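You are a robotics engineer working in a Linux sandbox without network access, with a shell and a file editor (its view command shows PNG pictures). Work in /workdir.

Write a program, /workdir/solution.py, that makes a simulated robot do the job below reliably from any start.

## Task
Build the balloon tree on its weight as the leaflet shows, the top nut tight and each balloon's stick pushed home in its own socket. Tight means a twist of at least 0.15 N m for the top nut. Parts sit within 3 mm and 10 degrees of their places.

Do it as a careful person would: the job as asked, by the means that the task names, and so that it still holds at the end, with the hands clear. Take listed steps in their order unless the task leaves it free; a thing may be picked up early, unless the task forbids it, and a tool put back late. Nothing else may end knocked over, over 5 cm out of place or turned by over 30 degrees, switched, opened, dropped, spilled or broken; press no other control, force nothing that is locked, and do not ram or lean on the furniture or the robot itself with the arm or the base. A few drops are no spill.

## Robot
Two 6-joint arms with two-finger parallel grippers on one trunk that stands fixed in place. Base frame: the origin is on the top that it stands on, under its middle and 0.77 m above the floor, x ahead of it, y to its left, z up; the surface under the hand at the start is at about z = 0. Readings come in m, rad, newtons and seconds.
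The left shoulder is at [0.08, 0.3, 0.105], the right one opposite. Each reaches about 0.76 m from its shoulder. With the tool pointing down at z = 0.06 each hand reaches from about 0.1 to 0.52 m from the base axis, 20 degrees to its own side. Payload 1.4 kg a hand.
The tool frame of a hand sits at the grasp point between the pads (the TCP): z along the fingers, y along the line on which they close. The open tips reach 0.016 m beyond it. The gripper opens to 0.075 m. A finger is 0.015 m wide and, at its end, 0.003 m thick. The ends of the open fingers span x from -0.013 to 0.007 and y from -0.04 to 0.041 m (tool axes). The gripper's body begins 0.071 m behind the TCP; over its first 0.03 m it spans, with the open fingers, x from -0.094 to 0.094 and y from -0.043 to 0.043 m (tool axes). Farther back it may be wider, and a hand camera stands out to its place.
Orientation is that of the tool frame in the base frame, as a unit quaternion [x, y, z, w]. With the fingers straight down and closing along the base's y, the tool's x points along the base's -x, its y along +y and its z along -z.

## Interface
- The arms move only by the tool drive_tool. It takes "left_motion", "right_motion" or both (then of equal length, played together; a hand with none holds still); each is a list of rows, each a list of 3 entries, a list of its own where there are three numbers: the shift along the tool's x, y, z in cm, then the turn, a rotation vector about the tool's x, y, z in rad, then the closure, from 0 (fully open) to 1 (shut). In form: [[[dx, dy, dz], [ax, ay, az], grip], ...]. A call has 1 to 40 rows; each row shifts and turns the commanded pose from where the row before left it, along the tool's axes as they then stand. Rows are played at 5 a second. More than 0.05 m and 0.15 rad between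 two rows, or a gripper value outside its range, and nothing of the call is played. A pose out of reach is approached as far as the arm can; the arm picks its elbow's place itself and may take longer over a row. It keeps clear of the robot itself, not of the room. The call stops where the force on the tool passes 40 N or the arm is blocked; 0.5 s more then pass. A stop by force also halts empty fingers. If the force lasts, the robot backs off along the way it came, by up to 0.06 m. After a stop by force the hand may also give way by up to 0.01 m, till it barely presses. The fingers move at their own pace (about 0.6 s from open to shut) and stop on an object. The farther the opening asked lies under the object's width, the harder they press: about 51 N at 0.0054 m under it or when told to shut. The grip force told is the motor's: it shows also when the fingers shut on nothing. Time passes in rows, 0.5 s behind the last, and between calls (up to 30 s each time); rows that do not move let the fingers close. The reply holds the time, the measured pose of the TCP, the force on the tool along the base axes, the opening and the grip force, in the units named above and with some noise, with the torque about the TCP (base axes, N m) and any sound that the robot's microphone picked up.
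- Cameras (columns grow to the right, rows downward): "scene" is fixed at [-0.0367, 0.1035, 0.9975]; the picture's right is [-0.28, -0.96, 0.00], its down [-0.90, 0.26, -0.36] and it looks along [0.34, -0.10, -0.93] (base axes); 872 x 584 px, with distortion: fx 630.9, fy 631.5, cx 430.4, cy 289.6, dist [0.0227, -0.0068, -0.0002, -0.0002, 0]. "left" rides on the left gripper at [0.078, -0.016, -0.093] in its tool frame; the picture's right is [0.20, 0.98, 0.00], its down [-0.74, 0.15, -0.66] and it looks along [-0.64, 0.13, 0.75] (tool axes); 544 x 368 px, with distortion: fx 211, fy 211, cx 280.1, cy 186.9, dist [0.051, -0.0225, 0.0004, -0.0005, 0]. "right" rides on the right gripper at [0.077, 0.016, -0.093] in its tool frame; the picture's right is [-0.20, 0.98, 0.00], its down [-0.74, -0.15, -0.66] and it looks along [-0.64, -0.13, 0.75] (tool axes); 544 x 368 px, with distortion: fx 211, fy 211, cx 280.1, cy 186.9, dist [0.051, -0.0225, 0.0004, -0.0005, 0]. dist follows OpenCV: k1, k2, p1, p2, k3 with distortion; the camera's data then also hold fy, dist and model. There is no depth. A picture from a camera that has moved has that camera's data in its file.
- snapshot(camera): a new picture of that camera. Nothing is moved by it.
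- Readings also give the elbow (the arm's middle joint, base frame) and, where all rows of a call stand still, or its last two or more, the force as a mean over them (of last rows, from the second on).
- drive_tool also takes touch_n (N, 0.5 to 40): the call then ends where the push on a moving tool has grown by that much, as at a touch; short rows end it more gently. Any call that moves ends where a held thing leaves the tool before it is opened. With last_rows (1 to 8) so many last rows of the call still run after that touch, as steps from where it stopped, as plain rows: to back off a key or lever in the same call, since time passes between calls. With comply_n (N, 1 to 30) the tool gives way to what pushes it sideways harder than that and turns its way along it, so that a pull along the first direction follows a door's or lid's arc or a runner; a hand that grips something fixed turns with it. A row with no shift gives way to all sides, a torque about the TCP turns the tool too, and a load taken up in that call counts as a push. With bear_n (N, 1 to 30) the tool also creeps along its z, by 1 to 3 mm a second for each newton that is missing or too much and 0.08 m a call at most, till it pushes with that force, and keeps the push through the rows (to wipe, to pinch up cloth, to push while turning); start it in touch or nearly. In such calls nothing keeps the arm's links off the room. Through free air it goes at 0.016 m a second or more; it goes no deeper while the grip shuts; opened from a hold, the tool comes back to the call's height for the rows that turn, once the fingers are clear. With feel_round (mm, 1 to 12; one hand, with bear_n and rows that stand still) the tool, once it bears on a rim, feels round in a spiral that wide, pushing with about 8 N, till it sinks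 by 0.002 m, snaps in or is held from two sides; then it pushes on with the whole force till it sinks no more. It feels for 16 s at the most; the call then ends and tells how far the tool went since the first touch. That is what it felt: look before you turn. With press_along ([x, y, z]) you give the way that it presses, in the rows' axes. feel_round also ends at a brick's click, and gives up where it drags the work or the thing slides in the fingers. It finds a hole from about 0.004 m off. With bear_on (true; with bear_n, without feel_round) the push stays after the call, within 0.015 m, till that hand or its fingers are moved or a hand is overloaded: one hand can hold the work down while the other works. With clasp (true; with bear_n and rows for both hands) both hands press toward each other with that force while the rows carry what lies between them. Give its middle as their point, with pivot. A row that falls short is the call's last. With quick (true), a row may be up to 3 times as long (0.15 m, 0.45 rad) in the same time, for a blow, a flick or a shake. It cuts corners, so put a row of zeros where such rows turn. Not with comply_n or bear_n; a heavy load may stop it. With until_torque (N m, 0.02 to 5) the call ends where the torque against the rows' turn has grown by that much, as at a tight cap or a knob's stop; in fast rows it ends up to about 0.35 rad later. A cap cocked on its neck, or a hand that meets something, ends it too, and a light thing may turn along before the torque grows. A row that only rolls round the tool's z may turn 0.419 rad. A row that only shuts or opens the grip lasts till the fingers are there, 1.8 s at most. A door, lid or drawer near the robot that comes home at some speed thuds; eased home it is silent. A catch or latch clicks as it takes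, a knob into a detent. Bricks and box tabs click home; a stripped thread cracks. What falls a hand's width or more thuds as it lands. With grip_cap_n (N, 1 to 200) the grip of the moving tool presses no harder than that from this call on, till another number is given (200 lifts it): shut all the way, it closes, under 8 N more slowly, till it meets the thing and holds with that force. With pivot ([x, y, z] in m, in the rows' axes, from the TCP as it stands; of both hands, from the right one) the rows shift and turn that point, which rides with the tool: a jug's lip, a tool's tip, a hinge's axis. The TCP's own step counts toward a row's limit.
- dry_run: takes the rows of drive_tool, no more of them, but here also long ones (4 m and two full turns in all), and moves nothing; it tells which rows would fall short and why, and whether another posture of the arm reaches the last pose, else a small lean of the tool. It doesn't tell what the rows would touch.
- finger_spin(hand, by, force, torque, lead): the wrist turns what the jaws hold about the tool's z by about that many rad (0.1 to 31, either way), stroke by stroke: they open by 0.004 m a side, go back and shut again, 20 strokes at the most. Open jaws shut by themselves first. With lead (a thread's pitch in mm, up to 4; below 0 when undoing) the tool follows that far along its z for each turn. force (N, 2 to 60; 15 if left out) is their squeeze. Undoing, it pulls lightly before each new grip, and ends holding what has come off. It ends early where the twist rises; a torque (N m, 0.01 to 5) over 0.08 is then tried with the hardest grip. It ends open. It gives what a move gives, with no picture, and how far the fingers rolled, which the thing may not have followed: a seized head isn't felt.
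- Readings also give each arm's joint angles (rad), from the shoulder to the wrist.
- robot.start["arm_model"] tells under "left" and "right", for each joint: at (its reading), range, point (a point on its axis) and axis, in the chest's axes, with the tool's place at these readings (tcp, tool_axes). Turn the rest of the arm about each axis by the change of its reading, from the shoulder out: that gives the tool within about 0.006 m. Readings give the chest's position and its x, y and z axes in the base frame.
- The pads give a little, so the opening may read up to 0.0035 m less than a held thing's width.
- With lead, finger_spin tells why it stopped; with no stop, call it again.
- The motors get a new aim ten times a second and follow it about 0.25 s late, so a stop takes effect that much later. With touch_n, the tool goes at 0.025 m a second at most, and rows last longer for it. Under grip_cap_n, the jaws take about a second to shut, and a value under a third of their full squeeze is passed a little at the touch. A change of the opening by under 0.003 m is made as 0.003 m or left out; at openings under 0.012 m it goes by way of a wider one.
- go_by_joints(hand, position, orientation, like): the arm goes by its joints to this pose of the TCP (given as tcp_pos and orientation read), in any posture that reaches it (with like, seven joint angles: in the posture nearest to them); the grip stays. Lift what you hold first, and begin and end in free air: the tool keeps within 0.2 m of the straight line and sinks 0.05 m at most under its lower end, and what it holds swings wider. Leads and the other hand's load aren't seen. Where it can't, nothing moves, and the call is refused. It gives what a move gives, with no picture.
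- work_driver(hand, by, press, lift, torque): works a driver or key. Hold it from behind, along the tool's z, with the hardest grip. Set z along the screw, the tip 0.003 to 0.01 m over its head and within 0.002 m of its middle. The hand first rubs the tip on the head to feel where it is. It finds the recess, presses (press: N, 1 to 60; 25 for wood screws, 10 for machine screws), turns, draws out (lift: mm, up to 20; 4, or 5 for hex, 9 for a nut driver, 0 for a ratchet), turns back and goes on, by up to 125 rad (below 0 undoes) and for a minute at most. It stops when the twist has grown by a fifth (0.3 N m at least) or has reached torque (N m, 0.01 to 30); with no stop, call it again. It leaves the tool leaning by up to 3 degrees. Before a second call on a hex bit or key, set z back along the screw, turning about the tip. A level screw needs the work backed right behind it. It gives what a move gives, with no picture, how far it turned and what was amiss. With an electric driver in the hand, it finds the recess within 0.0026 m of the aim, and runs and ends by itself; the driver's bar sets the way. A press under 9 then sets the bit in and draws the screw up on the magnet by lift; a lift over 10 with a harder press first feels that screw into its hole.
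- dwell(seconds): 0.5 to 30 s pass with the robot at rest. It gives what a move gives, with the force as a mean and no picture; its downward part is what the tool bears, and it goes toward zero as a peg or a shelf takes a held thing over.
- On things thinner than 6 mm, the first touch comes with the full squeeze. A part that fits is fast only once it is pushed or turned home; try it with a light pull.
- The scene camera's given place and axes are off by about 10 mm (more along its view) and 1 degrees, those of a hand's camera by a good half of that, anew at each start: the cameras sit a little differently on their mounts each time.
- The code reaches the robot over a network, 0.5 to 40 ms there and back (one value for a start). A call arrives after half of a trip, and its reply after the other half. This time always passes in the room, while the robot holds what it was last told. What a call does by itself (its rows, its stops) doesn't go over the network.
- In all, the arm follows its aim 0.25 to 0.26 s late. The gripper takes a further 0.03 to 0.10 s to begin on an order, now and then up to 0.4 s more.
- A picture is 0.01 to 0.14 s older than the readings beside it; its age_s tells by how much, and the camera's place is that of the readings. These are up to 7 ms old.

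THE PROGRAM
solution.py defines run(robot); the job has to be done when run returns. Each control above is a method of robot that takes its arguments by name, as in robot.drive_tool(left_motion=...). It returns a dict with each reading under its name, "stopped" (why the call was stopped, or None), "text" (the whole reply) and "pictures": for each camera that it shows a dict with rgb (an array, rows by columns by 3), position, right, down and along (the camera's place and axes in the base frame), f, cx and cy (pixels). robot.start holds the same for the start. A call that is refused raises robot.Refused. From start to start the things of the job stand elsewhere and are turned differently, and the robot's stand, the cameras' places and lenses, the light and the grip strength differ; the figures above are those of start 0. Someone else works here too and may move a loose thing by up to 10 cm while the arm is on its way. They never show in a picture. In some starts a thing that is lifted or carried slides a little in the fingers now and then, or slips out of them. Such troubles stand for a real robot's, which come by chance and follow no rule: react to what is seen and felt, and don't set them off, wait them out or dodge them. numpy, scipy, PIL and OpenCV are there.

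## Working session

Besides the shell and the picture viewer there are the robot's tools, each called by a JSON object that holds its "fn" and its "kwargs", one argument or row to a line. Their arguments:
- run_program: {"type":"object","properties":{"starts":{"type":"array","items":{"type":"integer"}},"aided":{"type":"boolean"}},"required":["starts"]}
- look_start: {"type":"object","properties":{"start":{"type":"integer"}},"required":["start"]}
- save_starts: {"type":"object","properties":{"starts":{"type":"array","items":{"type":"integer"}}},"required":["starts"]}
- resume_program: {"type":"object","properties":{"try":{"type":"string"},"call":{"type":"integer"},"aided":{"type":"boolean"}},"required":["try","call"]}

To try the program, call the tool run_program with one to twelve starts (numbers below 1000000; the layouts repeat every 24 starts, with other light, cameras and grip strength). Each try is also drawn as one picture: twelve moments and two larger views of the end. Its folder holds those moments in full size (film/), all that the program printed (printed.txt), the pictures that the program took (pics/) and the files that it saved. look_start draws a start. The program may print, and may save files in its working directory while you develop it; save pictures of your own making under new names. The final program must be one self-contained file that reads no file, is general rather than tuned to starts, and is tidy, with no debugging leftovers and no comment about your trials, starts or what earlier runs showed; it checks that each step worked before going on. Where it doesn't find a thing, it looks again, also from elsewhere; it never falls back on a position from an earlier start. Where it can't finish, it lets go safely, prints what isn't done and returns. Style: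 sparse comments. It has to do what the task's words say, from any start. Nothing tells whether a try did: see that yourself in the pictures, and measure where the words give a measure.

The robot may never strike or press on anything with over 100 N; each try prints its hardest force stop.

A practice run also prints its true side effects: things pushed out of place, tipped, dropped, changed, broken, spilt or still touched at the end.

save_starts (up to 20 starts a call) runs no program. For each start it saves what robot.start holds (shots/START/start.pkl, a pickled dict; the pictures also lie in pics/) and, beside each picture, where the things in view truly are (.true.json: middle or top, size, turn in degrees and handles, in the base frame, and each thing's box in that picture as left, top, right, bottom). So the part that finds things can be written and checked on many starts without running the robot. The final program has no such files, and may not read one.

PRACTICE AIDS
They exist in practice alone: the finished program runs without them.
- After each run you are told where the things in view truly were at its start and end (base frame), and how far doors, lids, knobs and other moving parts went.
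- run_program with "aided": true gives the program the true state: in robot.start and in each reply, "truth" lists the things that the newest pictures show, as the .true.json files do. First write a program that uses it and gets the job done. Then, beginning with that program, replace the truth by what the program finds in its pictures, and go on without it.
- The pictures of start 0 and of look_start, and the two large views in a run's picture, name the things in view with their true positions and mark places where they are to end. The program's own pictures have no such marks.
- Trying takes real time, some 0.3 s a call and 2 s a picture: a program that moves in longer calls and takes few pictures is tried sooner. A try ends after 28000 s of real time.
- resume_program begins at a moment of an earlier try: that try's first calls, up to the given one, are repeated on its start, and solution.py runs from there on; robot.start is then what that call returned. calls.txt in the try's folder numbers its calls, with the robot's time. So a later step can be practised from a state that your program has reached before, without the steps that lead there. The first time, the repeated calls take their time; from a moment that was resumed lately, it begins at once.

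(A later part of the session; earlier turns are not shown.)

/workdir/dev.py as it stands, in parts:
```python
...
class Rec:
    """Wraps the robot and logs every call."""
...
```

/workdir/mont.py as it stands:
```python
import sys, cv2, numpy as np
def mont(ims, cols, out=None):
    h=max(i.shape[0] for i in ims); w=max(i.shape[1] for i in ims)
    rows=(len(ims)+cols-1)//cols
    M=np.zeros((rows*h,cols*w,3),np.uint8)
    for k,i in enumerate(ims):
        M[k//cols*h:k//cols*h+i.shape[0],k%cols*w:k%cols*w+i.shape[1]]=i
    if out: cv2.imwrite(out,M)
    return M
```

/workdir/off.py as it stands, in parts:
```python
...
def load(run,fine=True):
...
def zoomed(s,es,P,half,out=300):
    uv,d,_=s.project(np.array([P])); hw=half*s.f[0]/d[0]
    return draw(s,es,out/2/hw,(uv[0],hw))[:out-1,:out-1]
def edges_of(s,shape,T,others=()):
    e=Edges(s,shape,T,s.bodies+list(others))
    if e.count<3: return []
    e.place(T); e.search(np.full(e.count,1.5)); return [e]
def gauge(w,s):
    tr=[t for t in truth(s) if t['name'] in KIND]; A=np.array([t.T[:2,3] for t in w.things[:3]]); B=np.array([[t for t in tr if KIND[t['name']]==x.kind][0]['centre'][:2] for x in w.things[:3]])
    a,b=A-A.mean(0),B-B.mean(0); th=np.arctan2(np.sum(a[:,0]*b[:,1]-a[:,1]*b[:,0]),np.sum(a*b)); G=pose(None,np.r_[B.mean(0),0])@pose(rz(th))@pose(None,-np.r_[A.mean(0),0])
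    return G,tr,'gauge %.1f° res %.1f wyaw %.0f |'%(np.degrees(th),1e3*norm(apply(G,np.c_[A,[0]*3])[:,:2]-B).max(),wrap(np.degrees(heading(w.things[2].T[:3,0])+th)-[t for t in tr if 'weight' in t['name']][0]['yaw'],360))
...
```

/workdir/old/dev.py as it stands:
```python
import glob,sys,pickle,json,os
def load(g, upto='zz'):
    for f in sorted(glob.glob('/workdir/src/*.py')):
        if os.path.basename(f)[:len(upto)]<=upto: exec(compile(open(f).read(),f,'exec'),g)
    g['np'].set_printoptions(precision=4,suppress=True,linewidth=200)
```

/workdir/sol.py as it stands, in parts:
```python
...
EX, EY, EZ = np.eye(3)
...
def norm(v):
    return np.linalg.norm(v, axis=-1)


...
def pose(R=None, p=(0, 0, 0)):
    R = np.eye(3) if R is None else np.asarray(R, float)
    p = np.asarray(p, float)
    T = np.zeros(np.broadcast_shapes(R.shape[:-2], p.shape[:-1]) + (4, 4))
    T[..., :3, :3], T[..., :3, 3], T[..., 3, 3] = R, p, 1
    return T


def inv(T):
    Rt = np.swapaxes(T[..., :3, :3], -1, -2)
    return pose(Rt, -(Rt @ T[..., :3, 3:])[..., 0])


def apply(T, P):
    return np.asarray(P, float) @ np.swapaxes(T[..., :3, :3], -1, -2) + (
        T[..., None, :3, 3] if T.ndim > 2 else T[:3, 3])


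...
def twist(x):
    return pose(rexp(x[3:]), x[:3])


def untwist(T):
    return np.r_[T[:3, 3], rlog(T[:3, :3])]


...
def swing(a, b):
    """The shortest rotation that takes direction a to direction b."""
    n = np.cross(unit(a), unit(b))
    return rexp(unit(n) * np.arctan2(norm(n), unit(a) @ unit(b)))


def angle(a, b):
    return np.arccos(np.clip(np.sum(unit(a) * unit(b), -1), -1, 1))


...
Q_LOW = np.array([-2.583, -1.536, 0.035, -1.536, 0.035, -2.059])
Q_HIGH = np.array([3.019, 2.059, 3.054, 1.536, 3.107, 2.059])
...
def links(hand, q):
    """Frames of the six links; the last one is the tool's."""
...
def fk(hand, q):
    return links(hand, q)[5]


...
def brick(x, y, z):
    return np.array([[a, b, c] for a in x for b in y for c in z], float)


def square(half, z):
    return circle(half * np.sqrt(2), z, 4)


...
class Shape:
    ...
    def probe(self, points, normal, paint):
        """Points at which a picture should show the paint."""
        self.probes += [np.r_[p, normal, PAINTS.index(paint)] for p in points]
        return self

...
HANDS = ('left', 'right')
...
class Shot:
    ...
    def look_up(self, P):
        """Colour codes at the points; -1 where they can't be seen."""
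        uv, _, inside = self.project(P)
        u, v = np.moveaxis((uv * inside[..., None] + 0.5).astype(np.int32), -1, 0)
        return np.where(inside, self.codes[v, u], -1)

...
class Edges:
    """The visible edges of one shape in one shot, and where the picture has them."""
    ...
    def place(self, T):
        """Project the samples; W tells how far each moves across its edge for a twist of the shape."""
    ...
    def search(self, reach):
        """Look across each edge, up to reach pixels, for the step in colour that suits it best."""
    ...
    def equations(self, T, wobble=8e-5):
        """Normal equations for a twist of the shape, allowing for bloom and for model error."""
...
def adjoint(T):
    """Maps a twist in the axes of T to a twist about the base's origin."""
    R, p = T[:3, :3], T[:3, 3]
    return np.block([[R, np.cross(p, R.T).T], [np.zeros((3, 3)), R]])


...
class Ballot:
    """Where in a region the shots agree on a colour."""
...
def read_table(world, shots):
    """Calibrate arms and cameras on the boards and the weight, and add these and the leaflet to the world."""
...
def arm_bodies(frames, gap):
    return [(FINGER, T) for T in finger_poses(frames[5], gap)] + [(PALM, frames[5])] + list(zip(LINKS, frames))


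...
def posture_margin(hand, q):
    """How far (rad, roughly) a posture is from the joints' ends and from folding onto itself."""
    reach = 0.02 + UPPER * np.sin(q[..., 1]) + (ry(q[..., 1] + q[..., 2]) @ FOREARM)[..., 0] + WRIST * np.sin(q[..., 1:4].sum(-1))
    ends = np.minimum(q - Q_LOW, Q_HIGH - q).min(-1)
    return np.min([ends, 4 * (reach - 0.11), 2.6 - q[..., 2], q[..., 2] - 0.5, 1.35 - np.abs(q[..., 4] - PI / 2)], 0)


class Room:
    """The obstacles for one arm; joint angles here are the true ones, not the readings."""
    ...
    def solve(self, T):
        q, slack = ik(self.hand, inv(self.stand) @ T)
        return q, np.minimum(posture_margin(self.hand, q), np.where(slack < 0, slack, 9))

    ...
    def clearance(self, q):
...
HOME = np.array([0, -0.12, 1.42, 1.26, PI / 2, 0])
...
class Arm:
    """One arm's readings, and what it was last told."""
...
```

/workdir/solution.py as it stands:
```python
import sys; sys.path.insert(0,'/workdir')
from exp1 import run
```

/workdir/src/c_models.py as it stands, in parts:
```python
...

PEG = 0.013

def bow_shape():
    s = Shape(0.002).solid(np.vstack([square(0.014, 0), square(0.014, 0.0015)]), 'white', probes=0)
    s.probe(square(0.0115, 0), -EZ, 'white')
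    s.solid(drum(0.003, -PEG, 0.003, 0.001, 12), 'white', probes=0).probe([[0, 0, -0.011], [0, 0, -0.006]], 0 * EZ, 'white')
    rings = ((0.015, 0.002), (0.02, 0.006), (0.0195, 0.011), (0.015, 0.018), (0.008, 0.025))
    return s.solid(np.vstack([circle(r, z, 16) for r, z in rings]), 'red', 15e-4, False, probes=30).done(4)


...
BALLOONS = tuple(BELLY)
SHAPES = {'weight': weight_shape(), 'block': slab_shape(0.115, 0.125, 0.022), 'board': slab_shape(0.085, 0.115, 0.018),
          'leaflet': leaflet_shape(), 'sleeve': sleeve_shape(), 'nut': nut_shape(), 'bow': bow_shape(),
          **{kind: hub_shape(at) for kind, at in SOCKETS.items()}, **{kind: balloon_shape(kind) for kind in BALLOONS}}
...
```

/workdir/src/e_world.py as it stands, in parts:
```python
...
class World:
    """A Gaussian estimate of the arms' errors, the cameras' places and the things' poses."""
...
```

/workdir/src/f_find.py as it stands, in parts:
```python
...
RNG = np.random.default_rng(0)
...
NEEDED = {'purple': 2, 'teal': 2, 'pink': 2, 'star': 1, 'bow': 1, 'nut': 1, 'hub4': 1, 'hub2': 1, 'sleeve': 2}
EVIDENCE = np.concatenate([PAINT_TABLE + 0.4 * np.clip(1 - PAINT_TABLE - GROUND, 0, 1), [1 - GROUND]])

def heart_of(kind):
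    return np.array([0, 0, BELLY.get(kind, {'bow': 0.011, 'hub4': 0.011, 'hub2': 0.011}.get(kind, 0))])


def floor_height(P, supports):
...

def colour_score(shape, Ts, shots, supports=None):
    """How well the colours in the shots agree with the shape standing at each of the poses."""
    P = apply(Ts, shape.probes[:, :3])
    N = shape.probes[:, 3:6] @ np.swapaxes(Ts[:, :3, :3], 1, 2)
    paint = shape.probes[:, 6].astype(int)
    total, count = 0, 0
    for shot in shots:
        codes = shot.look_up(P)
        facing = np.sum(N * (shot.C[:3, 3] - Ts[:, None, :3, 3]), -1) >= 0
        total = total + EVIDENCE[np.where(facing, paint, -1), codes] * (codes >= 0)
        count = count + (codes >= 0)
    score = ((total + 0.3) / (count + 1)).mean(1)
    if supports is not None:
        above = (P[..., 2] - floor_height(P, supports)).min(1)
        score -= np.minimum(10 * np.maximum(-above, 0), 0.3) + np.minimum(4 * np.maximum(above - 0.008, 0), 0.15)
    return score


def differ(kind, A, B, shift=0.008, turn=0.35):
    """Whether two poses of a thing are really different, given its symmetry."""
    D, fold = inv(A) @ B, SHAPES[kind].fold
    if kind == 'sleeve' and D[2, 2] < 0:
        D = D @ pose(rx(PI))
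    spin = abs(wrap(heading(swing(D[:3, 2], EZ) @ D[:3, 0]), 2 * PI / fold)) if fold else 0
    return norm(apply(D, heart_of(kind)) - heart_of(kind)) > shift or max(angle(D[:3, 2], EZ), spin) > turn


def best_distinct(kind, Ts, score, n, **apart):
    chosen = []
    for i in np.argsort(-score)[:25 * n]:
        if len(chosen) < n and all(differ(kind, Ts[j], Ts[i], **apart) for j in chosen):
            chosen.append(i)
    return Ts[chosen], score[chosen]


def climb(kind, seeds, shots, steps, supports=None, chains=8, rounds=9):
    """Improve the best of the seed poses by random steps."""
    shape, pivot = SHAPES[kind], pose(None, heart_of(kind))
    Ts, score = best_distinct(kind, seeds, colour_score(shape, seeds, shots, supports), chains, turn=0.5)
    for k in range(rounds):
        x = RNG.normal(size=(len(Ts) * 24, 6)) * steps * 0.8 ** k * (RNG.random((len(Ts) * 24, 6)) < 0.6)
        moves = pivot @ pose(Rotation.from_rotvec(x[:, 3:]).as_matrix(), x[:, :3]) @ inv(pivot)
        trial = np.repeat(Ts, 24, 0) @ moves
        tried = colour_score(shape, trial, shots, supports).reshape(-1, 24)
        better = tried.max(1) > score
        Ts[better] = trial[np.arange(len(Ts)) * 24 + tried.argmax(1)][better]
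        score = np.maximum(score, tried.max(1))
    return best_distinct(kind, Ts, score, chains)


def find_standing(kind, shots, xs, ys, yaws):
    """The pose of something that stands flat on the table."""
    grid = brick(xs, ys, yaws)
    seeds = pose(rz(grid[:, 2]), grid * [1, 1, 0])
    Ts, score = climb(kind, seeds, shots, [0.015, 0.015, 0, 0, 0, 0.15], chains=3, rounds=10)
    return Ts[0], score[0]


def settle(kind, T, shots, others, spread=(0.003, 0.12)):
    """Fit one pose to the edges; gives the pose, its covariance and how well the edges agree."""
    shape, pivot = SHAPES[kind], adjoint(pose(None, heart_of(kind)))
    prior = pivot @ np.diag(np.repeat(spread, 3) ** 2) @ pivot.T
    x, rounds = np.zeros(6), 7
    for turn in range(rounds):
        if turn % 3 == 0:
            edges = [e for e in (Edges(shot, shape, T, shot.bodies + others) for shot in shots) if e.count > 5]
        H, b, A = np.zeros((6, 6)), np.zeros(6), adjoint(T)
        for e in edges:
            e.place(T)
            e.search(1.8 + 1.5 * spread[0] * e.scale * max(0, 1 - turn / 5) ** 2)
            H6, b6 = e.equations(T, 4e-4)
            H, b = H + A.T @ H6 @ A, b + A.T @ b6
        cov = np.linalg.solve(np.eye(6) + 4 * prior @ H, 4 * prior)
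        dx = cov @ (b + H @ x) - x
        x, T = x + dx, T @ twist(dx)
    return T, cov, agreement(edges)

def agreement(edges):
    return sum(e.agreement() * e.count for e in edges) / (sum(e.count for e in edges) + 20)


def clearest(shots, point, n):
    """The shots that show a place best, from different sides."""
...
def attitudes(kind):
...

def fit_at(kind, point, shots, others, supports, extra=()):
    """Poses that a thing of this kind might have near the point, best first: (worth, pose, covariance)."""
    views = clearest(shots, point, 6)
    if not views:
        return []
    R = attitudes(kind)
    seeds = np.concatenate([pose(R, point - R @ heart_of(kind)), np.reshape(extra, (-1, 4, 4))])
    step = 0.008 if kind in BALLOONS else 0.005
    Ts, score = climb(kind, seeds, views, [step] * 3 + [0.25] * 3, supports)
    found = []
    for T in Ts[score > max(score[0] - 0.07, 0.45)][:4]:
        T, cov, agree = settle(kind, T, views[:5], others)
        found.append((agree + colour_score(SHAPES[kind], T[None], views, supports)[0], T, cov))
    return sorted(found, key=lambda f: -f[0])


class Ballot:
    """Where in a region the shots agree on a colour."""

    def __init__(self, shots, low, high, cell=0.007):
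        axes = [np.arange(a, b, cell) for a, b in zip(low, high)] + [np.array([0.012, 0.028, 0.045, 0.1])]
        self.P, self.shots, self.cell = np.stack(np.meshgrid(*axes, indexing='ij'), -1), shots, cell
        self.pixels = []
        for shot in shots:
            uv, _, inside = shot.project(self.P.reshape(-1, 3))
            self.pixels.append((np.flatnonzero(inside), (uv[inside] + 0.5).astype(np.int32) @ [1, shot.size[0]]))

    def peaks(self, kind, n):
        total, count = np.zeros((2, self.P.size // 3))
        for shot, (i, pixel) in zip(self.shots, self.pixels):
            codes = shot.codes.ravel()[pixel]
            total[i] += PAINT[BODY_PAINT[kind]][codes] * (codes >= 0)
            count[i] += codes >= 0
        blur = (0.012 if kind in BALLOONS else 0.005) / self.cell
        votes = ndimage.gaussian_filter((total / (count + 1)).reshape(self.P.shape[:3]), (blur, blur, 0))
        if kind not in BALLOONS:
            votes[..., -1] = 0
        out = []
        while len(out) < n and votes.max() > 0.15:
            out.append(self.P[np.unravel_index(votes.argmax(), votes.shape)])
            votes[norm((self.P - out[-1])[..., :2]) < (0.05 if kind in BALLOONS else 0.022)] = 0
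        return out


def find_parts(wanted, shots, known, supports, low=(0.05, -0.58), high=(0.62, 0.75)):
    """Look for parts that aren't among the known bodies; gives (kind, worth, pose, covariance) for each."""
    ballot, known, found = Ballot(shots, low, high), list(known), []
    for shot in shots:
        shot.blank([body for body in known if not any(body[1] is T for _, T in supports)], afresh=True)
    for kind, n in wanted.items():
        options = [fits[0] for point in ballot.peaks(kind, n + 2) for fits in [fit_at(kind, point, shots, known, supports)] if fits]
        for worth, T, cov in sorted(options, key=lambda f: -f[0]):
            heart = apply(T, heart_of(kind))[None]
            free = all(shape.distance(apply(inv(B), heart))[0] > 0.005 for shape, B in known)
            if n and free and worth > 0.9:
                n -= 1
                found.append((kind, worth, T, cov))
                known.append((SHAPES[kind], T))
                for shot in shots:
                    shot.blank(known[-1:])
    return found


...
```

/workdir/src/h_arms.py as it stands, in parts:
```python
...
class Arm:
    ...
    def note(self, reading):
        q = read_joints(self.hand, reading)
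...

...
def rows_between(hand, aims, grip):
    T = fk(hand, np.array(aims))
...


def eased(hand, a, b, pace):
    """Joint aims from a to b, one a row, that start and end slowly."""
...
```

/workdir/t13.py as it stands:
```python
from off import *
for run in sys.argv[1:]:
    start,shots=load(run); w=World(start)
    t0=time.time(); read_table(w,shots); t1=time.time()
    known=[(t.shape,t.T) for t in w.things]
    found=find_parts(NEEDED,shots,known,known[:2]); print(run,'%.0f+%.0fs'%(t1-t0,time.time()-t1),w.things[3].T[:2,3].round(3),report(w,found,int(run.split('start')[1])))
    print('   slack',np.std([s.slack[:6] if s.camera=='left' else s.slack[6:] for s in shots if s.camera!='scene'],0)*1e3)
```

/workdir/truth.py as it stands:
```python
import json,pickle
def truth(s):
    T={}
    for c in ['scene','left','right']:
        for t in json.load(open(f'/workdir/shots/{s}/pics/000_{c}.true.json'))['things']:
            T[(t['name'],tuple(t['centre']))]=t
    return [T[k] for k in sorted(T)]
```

View /workdir/v/a.png

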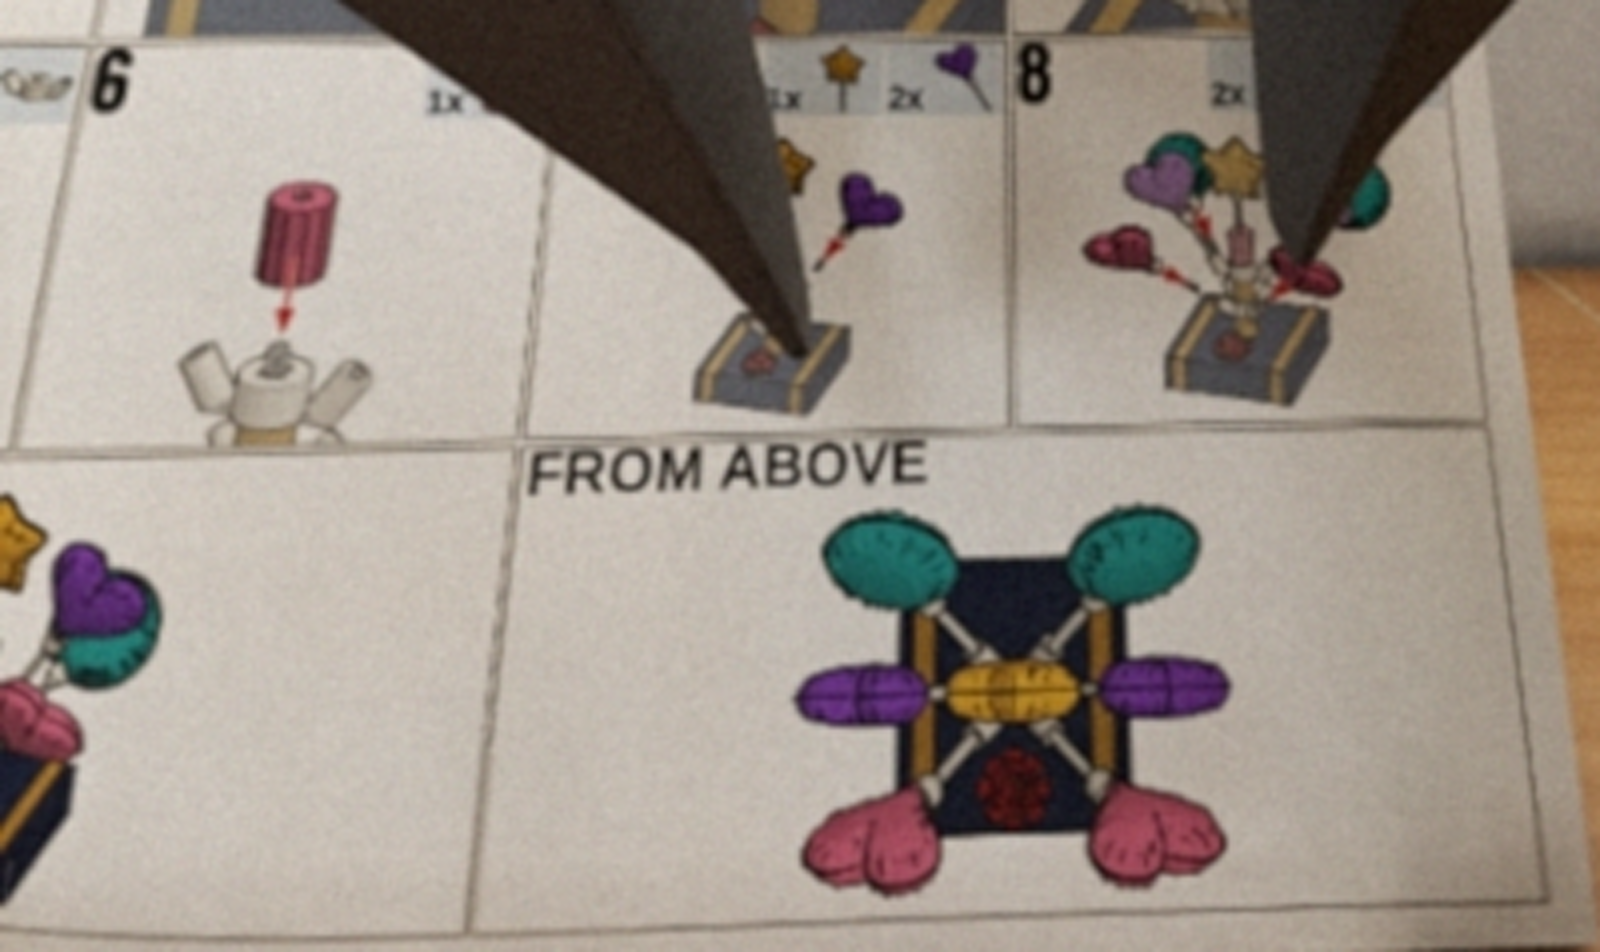

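```bash
cd /workdir
cat > exp2.py <<'E'
import dev,pickle; from sol import *
def run(robot):
    r=dev.Rec(robot); arms={h:Arm(h,r.start) for h in HANDS}
    def play(h,aims,grip=0):
        a=arms[h]; rows=rows_between(h,[a.aim]+list(aims),grip)
        for i in range(0,len(rows),40): rep=r.drive_tool(**{h+'_motion':rows[i:i+40]})
        a.aim=aims[-1]
        for x in arms.values(): x.note(rep)
    def goto(h,*qs,grip=0):
        aims=[arms[h].aim]
        for q in qs: aims+=eased(h,aims[-1],q,1)
        play(h,aims[1:]+[qs[-1]],grip)
    for h in HANDS: goto(h,HOME)
    rng=np.random.default_rng(0); out=[]
    rooms={h:Room(h,np.eye(4),[],.03) for h in HANDS}
    for trial in range(6):
        while True:
            q=rng.uniform(Q_LOW,Q_HIGH); T=fk('left',q)
            if posture_margin('left',q)>.25 and norm(T[:3,3]-[.3,0,.27])<.06 and T[1,2]<-.5 and -.7<T[2,2]<.1 and abs(q[5])<1.6: break
        goto('left',q,grip=.6); TL=T; bodies=arm_bodies(links('left',q),.03)
        for k in range(14):
            while True:
                T=pose(Rotation.random(random_state=rng).as_matrix(),TL[:3,3]+rng.normal(size=3)*.008); back=T@pose(None,[0,0,-.12])
                qq,m=rooms['right'].solve(np.array([T,back]))
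                if m.min()>.15 and angle(T[:3,2],TL[:3,2])>1.2 and Room('right',np.eye(4),bodies,.03).clearance(qq[1])[0]>.04: break
            aims=np.linspace(arms['right'].aim,qq[1],6); Ts=list(fk('right',aims))+[back@pose(None,[0,0,.004*j]) for j in range(1,36)]
            rows=[[(100*d[:3]).tolist(),d[3:].tolist(),.6] for d in (untwist(inv(a)@b) for a,b in zip(Ts,Ts[1:]))]
            rep=r.dry_run(right_motion=rows)
            if trial==0 and k<3: print(rep['text'][:700]); print({k:v for k,v in rep.items() if k not in('text','pictures','truth')})
            out.append((q,Ts[1:],{k:v for k,v in rep.items() if k not in('pictures','truth')}))
        goto('left',HOME)
    pickle.dump(out,open('data.pkl','wb'))
E
echo "import sys; sys.path.insert(0,'/workdir')
from exp2 import run" > solution.py; python -c "import exp2"
```

```text
(no output)
```

{"fn": "run_program", "kwargs": {
  "starts": [21],
  "aided": true
}}

```text
start 21: the program ran to its end; ended at 63 s after 98 calls; force stops 0; side effects: none; picture: runs/011_start21/film.png
truly, at the start (base frame, m): balloon weight middle [0.306, 0.058, 0.064], turned -51.0 degrees; pegged bow middle [0.23, -0.213, 0.025], turned -90.0 degrees; spacer sleeve middle [0.282, -0.089, 0.03], turned -60.0 degrees; four-socket hub middle [0.38, -0.131, 0.032], turned -90.0 degrees; spacer sleeve middle [0.45, -0.157, 0.012], turned -151.0 degrees; two-socket hub middle [0.356, -0.242, 0.03], turned 74.0 degrees; pink heart balloon middle [0.272, 0.355, 0.073], turned -85.0 degrees; pink heart balloon middle [0.342, 0.216, 0.073], turned -74.0 degrees; teal round balloon middle [0.196, 0.32, 0.076], turned -89.0 degrees; teal round balloon middle [0.413, 0.248, 0.076], turned -89.0 degrees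; purple heart balloon middle [0.197, 0.214, 0.073], turned -89.0 degrees; purple heart balloon middle [0.341, 0.32, 0.073], turned -67.0 degrees; gold star balloon middle [0.414, 0.358, 0.07], turned -89.0 degrees; top nut middle [0.257, -0.301, 0.013], turned -63.0 degrees; balloon block middle [0.307, 0.285, 0.011], turned -89.0 degrees; hub board middle [0.305, -0.168, 0.009], turned -90.0 degrees
truly, at the end (base frame, m): balloon weight middle [0.306, 0.058, 0.064], turned -51.0 degrees; pegged bow middle [0.23, -0.213, 0.025], turned -90.0 degrees; spacer sleeve middle [0.282, -0.089, 0.03], turned -60.0 degrees; four-socket hub middle [0.38, -0.131, 0.032], turned -90.0 degrees; spacer sleeve middle [0.45, -0.157, 0.012], turned -151.0 degrees; two-socket hub middle [0.356, -0.242, 0.03], turned 74.0 degrees; pink heart balloon middle [0.272, 0.355, 0.073], turned -85.0 degrees; pink heart balloon middle [0.342, 0.216, 0.073], turned -74.0 degrees; teal round balloon middle [0.196, 0.32, 0.076], turned -89.0 degrees; teal round balloon middle [0.413, 0.248, 0.076], turned -89.0 degrees; purple heart balloon middle [0.197, 0.214, 0.073], turned -89.0 degrees; purple heart balloon middle [0.341, 0.32, 0.073], turned -67.0 degrees; top nut middle [0.257, -0.301, 0.013], turned -63.0 degrees; balloon block middle [0.307, 0.285, 0.011], turned -89.0 degrees; hub board middle [0.305, -0.168, 0.009], turned -90.0 degrees; balloon tree leaflet middle [0.65, -0.054, 0.133], turned -95.0 degrees
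every row is in reach
{'stopped': None, 'every row is in reach': ''}
every row is in reach
{'stopped': None, 'every row is in reach': ''}
every row is in reach
{'stopped': None, 'every row is in reach': ''}
```

```bash
cd /workdir; cat > t24.py <<'E'
from off import *
import re
D=pickle.load(open('runs/011_start21/data.pkl','rb')); n=0
for q,Ts,rep in D:
    room=Room('right',np.eye(4),arm_bodies(links('left',q),.03),.03); c=room.clearance(room.solve(np.array(Ts))[0])
    if 'every row' in rep['text']: print('ok',int(c[-1]*1e3),end='; ')
    else:
        n+=1; m=re.search(r'rows? (\d+)',rep['text']); k=int(m.group(1))-1 if m else -1
        print('\nshort at',k,'clear',int(c[k]*1e3),'tcp dist',int(1e3*norm(Ts[k][:3,3]-fk('left',q)[:3,3])),'ang',int(np.degrees(angle(Ts[k][:3,2],fk('left',q)[:3,2]))),rep['text'][:330] if n<4 else '',end=' ')
E
python t24.py
```

```text
ok -6; ok -8; ok -5; ok -4; ok -15; ok -26; ok -17; ok -7; ok -24; ok -25; ok -23; ok -23; ok -11; ok -24; ok -25; ok -7; ok -5; ok -5; ok -6; ok -6; ok -6; ok -6; ok -4; ok -5; ok -7; ok -4; ok -4; ok -4; ok -5; ok -7; ok -5; ok -6; ok -19; ok -27; ok -8; ok -5; ok -9; ok -23; ok -4; ok -4; ok -20; ok -12; ok -16; ok -8; ok -16; ok -22; ok -7; ok -2; ok -6; ok -32; ok -23; ok -13; ok -9; ok -6; ok -12; ok -7; ok -5; ok -21; ok -2; ok -6; ok -7; ok -10; ok -6; ok -8; ok -6; ok -5; ok -6; ok -7; ok -5; ok -7; ok -8; ok -7; ok -12; ok -6; ok -8; ok -7; ok -20; ok -21; ok -5; ok -9; ok -20; ok -4; ok -7; ok -3; 
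```

```bash
cd /workdir; python - <<'E'
s=open('src/f_find.py').read()
a=s.index("def colour_score"); b=s.index("def differ")
s=s[:a]+'''def colour_score(shape, Ts, shots, supports=None):
    """How well the colours in the shots agree with the shape standing at each of the poses."""
    P = apply(Ts, shape.probes[:, :3])
    N = shape.probes[:, 3:6] @ np.swapaxes(Ts[:, :3, :3], 1, 2)
    paint = shape.probes[:, 6].astype(int)
    total, count = 0, 0
    for shot in shots:
        codes = shot.look_up(P)
        facing = np.sum(N * (shot.C[:3, 3] - Ts[:, None, :3, 3]), -1) >= 0
        seen = (codes >= 0) * np.where(facing, 1, 0.5)
        total = total + EVIDENCE[np.where(facing, paint, -1), codes] * seen
        count = count + seen
    score = ((total + 0.3) / (count + 1)).mean(1)
    if supports is not None:
        above = (P[..., 2] - floor_height(P, supports)).min(1)
        score -= np.minimum(10 * np.maximum(-above, 0), 0.3) + np.minimum(4 * np.maximum(above - 0.008, 0), 0.15)
    return score


'''+s[b:]
a=s.index("def climb"); b=s.index("def agreement")
s=s[:a]+'''def climb(kind, seeds, shots, steps, supports=None, chains=8, rounds=9):
    """Improve the best of the seed poses by random steps (shifts and turns along the base's axes)."""
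    shape, heart = SHAPES[kind], heart_of(kind)
    Ts, score = best_distinct(kind, seeds, colour_score(shape, seeds, shots, supports), chains, turn=0.5)
    for k in range(rounds):
        x = RNG.normal(size=(len(Ts) * 24, 6)) * steps * 0.8 ** k * (RNG.random((len(Ts) * 24, 6)) < 0.6)
        old = np.repeat(Ts, 24, 0)
        R = Rotation.from_rotvec(x[:, 3:]).as_matrix() @ old[:, :3, :3]
        trial = pose(R, old[:, :3, 3] + (old[:, :3, :3] - R) @ heart + x[:, :3])
        tried = colour_score(shape, trial, shots, supports).reshape(-1, 24)
        better = tried.max(1) > score
        Ts[better] = trial[np.arange(len(Ts)) * 24 + tried.argmax(1)][better]
        score = np.maximum(score, tried.max(1))
    return best_distinct(kind, Ts, score, chains)


def find_standing(kind, shots, xs, ys, yaws):
    """The pose of something that stands flat on the table."""
    grid = brick(xs, ys, yaws)
    seeds = pose(rz(grid[:, 2]), grid * [1, 1, 0])
    Ts, score = climb(kind, seeds, shots, [0.015, 0.015, 0, 0, 0, 0.15], chains=3, rounds=10)
    return Ts[0], score[0]


def doubt(kind, T, sigma):
    """Covariance of a pose in its own axes, from spreads along the base's axes about the thing's heart."""
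    A = adjoint(pose(T[:3, :3].T, heart_of(kind)))
    return A @ np.diag(np.square(sigma)) @ A.T


def settle(kind, T, shots, others, sigma):
    """Fit one pose to the edges; gives the pose and how well the edges agree."""
    shape, prior = SHAPES[kind], doubt(kind, T, sigma)
    x, rounds = np.zeros(6), 7
    for turn in range(rounds):
        if turn % 3 == 0:
            edges = [e for e in (Edges(shot, shape, T, shot.bodies + others) for shot in shots) if e.count > 5]
        H, b, A = np.zeros((6, 6)), np.zeros(6), adjoint(T)
        for e in edges:
            e.place(T)
            e.search(1.8 + 0.0045 * e.scale * max(0, 1 - turn / 5) ** 2)
            H6, b6 = e.equations(T, 4e-4)
            H, b = H + A.T @ H6 @ A, b + A.T @ b6
        dx = np.linalg.solve(np.eye(6) + prior @ H, prior) @ (b + H @ x) - x
        x, T = x + dx, T @ twist(dx)
    return T, agreement(edges)


'''+s[b:]
a=s.index("def fit_at"); b=s.index("class Ballot")
s=s[:a]+'''def at_rest(kind, point, supports):
    """The poses in which a small part stays on the flat top under the point."""
    R = np.concatenate([rz(np.arange(24) * PI / 12) @ rx(np.radians(tilt)) @ rz(np.radians(spin)) for tilt, spin in RESTING[kind]])
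    floor = floor_height(point, supports)
    p = point - R @ heart_of(kind)
    p[:, 2] = floor - (R @ SHAPES[kind].corners.T)[:, 2].min(1)
    if kind == 'bow' and floor > 0:
        return np.concatenate([pose(R, p), pose(R[:6], [point[0], point[1], floor])])
    return pose(R, p)


def fit_at(kind, point, shots, others, supports, extra=()):
    """Poses that a thing of this kind might have near the point, best first: (worth, pose, spreads)."""
    views = clearest(shots, point, 6)
    if not views:
        return []
    R = attitudes(kind)
    seeds = np.concatenate([pose(R, point - R @ heart_of(kind)), np.reshape(extra, (-1, 4, 4))])
    step = 0.008 if kind in BALLOONS else 0.005
    tries = [(climb(kind, seeds, views, [step] * 3 + [0.25] * 3, supports), LOOSE, 0)]
    if kind in RESTING:
        tries.append((climb(kind, at_rest(kind, point, supports), views, [step, step, 0, 0, 0, 0.25]), SEATED, 0.13))
    found = []
    for (Ts, score), sigma, bonus in tries:
        for T in Ts[score > max(score[0] - 0.1, 0.45)][:4]:
            T, agree = settle(kind, T, views[:5], others, sigma)
            colour = colour_score(SHAPES[kind], T[None], views, None if bonus else supports)[0]
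            if agree > 0.17:
                found.append((agree + colour + bonus, T, sigma))
    return sorted(found, key=lambda f: -f[0])


'''+s[b:]
s=s.replace('''        votes = ndimage.gaussian_filter((total / (count + 1)).reshape(self.P.shape[:3]), (blur, blur, 0))
''','''        votes = ndimage.gaussian_filter((total / (count + 1)).reshape(self.P.shape[:3]), (blur, blur, 0))
        votes -= ndimage.grey_opening(votes, (int(7 * blur) + 6,) * 2 + (1,))
''').replace("ballot.peaks(kind, n + 2)","ballot.peaks(kind, n + 3)").replace("for worth, T, cov in sorted(options","for worth, T, sigma in sorted(options").replace("found.append((kind, worth, T, cov))","found.append((kind, worth, T, sigma))").replace("(kind, worth, pose, covariance)","(kind, worth, pose, spreads)")
s=s.replace("EVIDENCE = ","""RESTING = {'sleeve': ((0, 0), (90, 0)), 'nut': ((0, 0), (90, 0)), 'bow': ((0, 0), (39, 0), (129, 0), (180, 0)),
           'hub2': ((0, 0), (90, 0), (180, 0)), 'hub4': ((0, 0), (180, 0))}
LOOSE, SEATED = np.repeat([0.006, 0.24], 3), np.array([0.006, 0.006, 0.001, 0.03, 0.03, 0.24])
EVIDENCE = """,1)
open('src/f_find.py','w').write(s)
s=open('src/c_models.py').read()
s=s.replace("PEG = 0.013","PEG = 0.0125").replace(".probe([[0, 0, -0.011], [0, 0, -0.006]], 0 * EZ, 'white')",".probe([[0, 0, -0.011], [0, 0, -0.006]], -EZ, 'white')").replace("(0.015, 0.018), (0.008, 0.025))","(0.0155, 0.0195), (0.008, 0.026))")
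open('src/c_models.py','w').write(s)
E
sed -i '/slack/d' t13.py; python t13.py 010_start{0,1,2,3,6,7}
```

```text
010_start0 4+10s [ 0.613 -0.136] gauge -0.2° res 0.3 wyaw -0 | purple 1.45 2mm 2/2 purple 1.34 2mm 2/2 teal 1.49 2mm 83/83 teal 1.35 2mm 1/2 pink 1.40 2mm 0/0 pink 1.24 9mm 13/3 star 1.39 1mm 1/1 bow 1.29 1mm 130/129 nut 1.55 2mm 89/90 hub4 1.72 0mm 0/0 hub2 1.65 1mm 0/0 sleeve 1.17 0mm 0/0 sleeve 1.15 1mm 90/90
010_start1 4+10s [ 0.642 -0.009] gauge -0.1° res 0.4 wyaw -0 | purple 1.55 3mm 83/83 purple 1.27 2mm 2/2 teal 1.43 2mm 2/2 teal 1.27 2mm 1/2 pink 1.35 2mm 1/1 pink 1.32 2mm 2/2 star 1.35 0mm 1/0 bow 1.04 1075mm 0/180 nut 1.55 0mm 89/90 hub4 1.68 1mm 0/0 hub2 1.68 1mm 4/4 sleeve 1.42 1mm 0/0 sleeve 1.29 0mm 0/0
010_start2 4+9s [ 0.671 -0.05 ] gauge -0.1° res 0.2 wyaw 0 | purple 1.34 2mm 2/2 purple 1.26 2mm 1/2 teal 1.22 2mm 2/2 teal 1.18 3mm 5/3 pink 1.29 2mm 2/3 pink 1.24 2mm 2/3 star 1.42 1mm 81/82 bow 1.31 1mm 40/39 nut 1.39 0mm 89/90 hub4 1.69 0mm 0/0 hub2 1.64 0mm 0/0 sleeve 1.16 0mm 1/0 sleeve 1.08 0mm 1/0
010_start3 5+9s [ 0.615 -0.118] gauge 0.3° res 0.2 wyaw -0 | purple 1.33 4mm 1/3 purple 1.25 2mm 1/2 teal 1.26 2mm 1/2 teal 1.15 8mm 15/2 pink 1.16 5mm 8/3 pink 1.16 2mm 4/2 star 1.52 1mm 101/100 bow 1.51 1mm 0/0 nut 1.70 0mm 90/90 hub4 1.72 0mm 0/0 hub2 1.64 1mm 1/2 sleeve 1.28 0mm 0/0 sleeve 1.26 1mm 0/0
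010_start6 4+9s [ 0.669 -0.078] gauge -0.1° res 0.5 wyaw -0 | purple 1.63 1mm 83/83 purple 1.37 2mm 1/2 teal 1.54 1mm 98/99 teal 1.18 6mm 8/2 pink 1.36 2mm 2/2 pink 1.29 2mm 2/2 star 1.45 2mm 80/81 bow 1.44 1mm 0/0 nut 1.29 0mm 0/0 hub4 1.65 1mm 0/0 hub2 1.63 1mm 4/4 sleeve 1.26 0mm 0/0 sleeve 1.16 1mm 0/0
010_start7 4+9s [ 0.644 -0.125] gauge 0.4° res 0.6 wyaw 0 | purple 1.41 2mm 1/2 purple 1.40 3mm 1/2 teal 1.62 1mm 98/99 teal 1.41 2mm 1/2 pink 1.36 2mm 1/2 pink 1.35 2mm 2/2 star 1.43 0mm 2/3 bow 1.49 1mm 1/0 nut 1.39 1mm 88/90 hub4 1.69 1mm 0/0 hub2 1.68 1mm 1/2 sleeve 1.28 1mm 87/90 sleeve 1.27 1mm 1/0
```

```bash
cd /workdir; python - <<'E'
s=open('src/f_find.py').read()
a=s.index("        options = [fits[0]"); b=s.index("        for worth, T, sigma in sorted(options")
s=s[:a]+'''        options = []
        for point in ballot.peaks(kind, n + 8):
            options += fit_at(kind, point, shots, known, supports)[:1]
            sure = [T for worth, T, _ in options if worth > 1.25]
            if sum(all(differ(kind, A, B, 0.02, 9) for B in sure[:k]) for k, A in enumerate(sure)) >= n:
                break
'''+s[b:]
s=s.replace("""    R = np.concatenate([rz(np.arange(24) * PI / 12) @ rx(np.radians(tilt)) @ rz(np.radians(spin)) for tilt, spin in RESTING[kind]])
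    floor = floor_height(point, supports)
    p = point - R @ heart_of(kind)
    p[:, 2] = floor - (R @ SHAPES[kind].corners.T)[:, 2].min(1)
    if kind == 'bow' and floor > 0:
        return np.concatenate([pose(R, p), pose(R[:6], [point[0], point[1], floor])])
    return pose(R, p)
""","""    turns, floor, found = rz(np.arange(24) * PI / 12), floor_height(point, supports), []
    for tilt in RESTING.get(kind, ()):
        R = turns @ rx(np.radians(tilt))
        p = point - R @ heart_of(kind)
        p[:, 2] = floor - (R @ SHAPES[kind].corners.T)[:, 2].min(1)
        found += list(pose(R, p))
    if kind in SUNK and floor > 0:
        found += list(pose(turns[:12], [point[0], point[1], floor - SUNK[kind]]))
    return np.array(found)
""").replace('"""The poses in which a small part stays on the flat top under the point."""','"""The poses in which a part stays on the top under the point, or stands in a hole of it."""')
a=s.index("RESTING = "); b=s.index("LOOSE, ")
s=s[:a]+"RESTING = {'sleeve': (0, 90), 'nut': (0, 90), 'bow': (0, 39, 129, 180), 'hub2': (0, 90, 180), 'hub4': (0, 180)}\nSUNK = {'bow': 0, **dict.fromkeys(BALLOONS, 0.018)}\n"+s[b:]
s=s.replace("""    if kind in RESTING:
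        tries.append((climb(kind, at_rest(kind, point, supports), views,""","""    resting = at_rest(kind, point, supports)
    if len(resting):
        tries.append((climb(kind, resting, views,""")
open('src/f_find.py','w').write(s)
E
python t13.py 010_start{0,1,2,3,6,7}
```

```text
010_start0 5+6s [ 0.613 -0.136] gauge -0.2° res 0.3 wyaw -0 | purple 1.54 2mm 2/2 purple 1.47 2mm 2/2 teal 1.49 2mm 83/83 teal 1.48 2mm 1/2 pink 1.53 1mm 0/0 pink 1.48 2mm 2/3 star 1.51 0mm 1/1 bow 1.28 1mm 130/129 nut 1.55 2mm 89/90 hub4 1.72 0mm 0/0 hub2 1.65 1mm 0/0 sleeve 1.15 1mm 90/90 sleeve 1.15 0mm 0/0
010_start1 5+8s [ 0.642 -0.01 ] gauge 0.0° res 0.4 wyaw -0 | purple 1.55 3mm 83/83 purple 1.41 2mm 2/2 teal 1.56 1mm 1/2 teal 1.41 2mm 1/2 pink 1.46 2mm 2/2 pink 1.44 1mm 1/1 star 1.48 1mm 0/0 bow 1.18 1094mm 39/180 nut 1.55 0mm 89/90 hub4 1.68 1mm 0/0 hub2 1.71 1mm 4/4 sleeve 1.41 0mm 0/0 sleeve 1.27 0mm 0/0
010_start2 5+5s [ 0.672 -0.051] gauge -0.1° res 0.2 wyaw 0 | purple 1.49 2mm 1/2 purple 1.38 2mm 1/2 teal 1.40 2mm 2/3 teal 1.35 2mm 2/2 pink 1.42 2mm 2/3 pink 1.37 1mm 2/3 star 1.42 1mm 81/82 bow 1.26 1mm 0/39 nut 1.38 0mm 89/90 hub4 1.69 0mm 0/0 hub2 1.65 0mm 0/0 sleeve 1.19 0mm 1/0 sleeve 1.06 0mm 1/0
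010_start3 5+6s [ 0.616 -0.118] gauge 0.3° res 0.2 wyaw -0 | purple 1.47 2mm 2/3 purple 1.37 2mm 1/2 teal 1.42 2mm 1/2 teal 1.40 2mm 1/2 pink 1.42 2mm 2/3 pink 1.33 1mm 2/2 star 1.51 2mm 100/100 bow 1.51 1mm 0/0 nut 1.70 0mm 90/90 hub4 1.72 0mm 0/0 hub2 1.65 1mm 1/2 sleeve 1.29 0mm 0/0 sleeve 1.28 1mm 0/0
010_start6 4+5s [ 0.668 -0.077] gauge -0.1° res 0.5 wyaw -0 | purple 1.63 1mm 83/83 purple 1.50 1mm 1/2 teal 1.55 1mm 98/99 teal 1.50 2mm 1/2 pink 1.49 1mm 2/2 pink 1.41 1mm 1/2 star 1.47 3mm 80/81 bow 1.44 1mm 0/0 nut 1.28 1mm 0/0 hub4 1.64 1mm 0/0 hub2 1.63 1mm 4/4 sleeve 1.28 0mm 0/0 sleeve 1.14 1mm 1/0
010_start7 4+4s [ 0.643 -0.121] gauge 0.1° res 0.6 wyaw 0 | purple 1.53 2mm 1/2 purple 1.52 2mm 1/2 teal 1.62 1mm 98/99 teal 1.54 2mm 1/2 pink 1.49 1mm 1/2 pink 1.49 2mm 2/2 star 1.56 1mm 1/3 bow 1.49 1mm 1/0 nut 1.34 1mm 88/90 hub4 1.68 1mm 0/0 hub2 1.68 1mm 1/2 sleeve 1.28 0mm 1/0 sleeve 1.28 1mm 87/90
```

```bash
cd /workdir; cat > t22.py <<'E'
from off import *
ims=[]
for run in ['010_start1','010_start2','010_start0']:
    start,shots=load(run); w=World(start)
    read_table(w,shots); G,tr,txt=gauge(w,int(run[9:]))
    c=apply(inv(G),[t for t in tr if t['name']=='pegged bow'][0]['centre'])
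    known=[(t.shape,t.T) for t in w.things]
    if run[-1]=='1': print(np.array(Ballot(shots,(0.05,-.58),(.62,.75)).peaks('bow',9)))
    fits=fit_at('bow',c,shots,known,known[:2]); print(run,[(round(float(f[0]),2),round(np.degrees(angle(f[1][:3,2],EZ)))) for f in fits])
    for s in clearest(shots,c,5): ims.append(zoomed(s,edges_of(s,SHAPES['bow'],fits[0][1]),c,.035,300))
mont(ims,5,'v/a.png')
E
python t22.py
```

```text
[[ 0.176  0.743  0.028]
 [ 0.246  0.743  0.012]
 [ 0.211  0.743  0.045]
 [ 0.274  0.743  0.012]
 [ 0.302  0.743  0.012]
 [ 0.428  0.743  0.012]
 [ 0.344  0.743  0.012]
 [ 0.386  0.743  0.045]
 [ 0.232 -0.314  0.012]]
010_start1 [(1.39, 179), (1.11, 132), (1.11, 15), (1.11, 5), (1.09, 128), (1.08, 11), (1.08, 133), (1.03, 47)]
010_start2 [(1.32, 40), (1.28, 0), (1.28, 0), (1.2, 39), (1.14, 57), (1.09, 35), (1.06, 17), (0.98, 62)]
010_start0 [(1.29, 130), (1.2, 133), (1.09, 38), (1.04, 39), (1.03, 177), (0.99, 156), (0.96, 48), (0.93, 44)]
```

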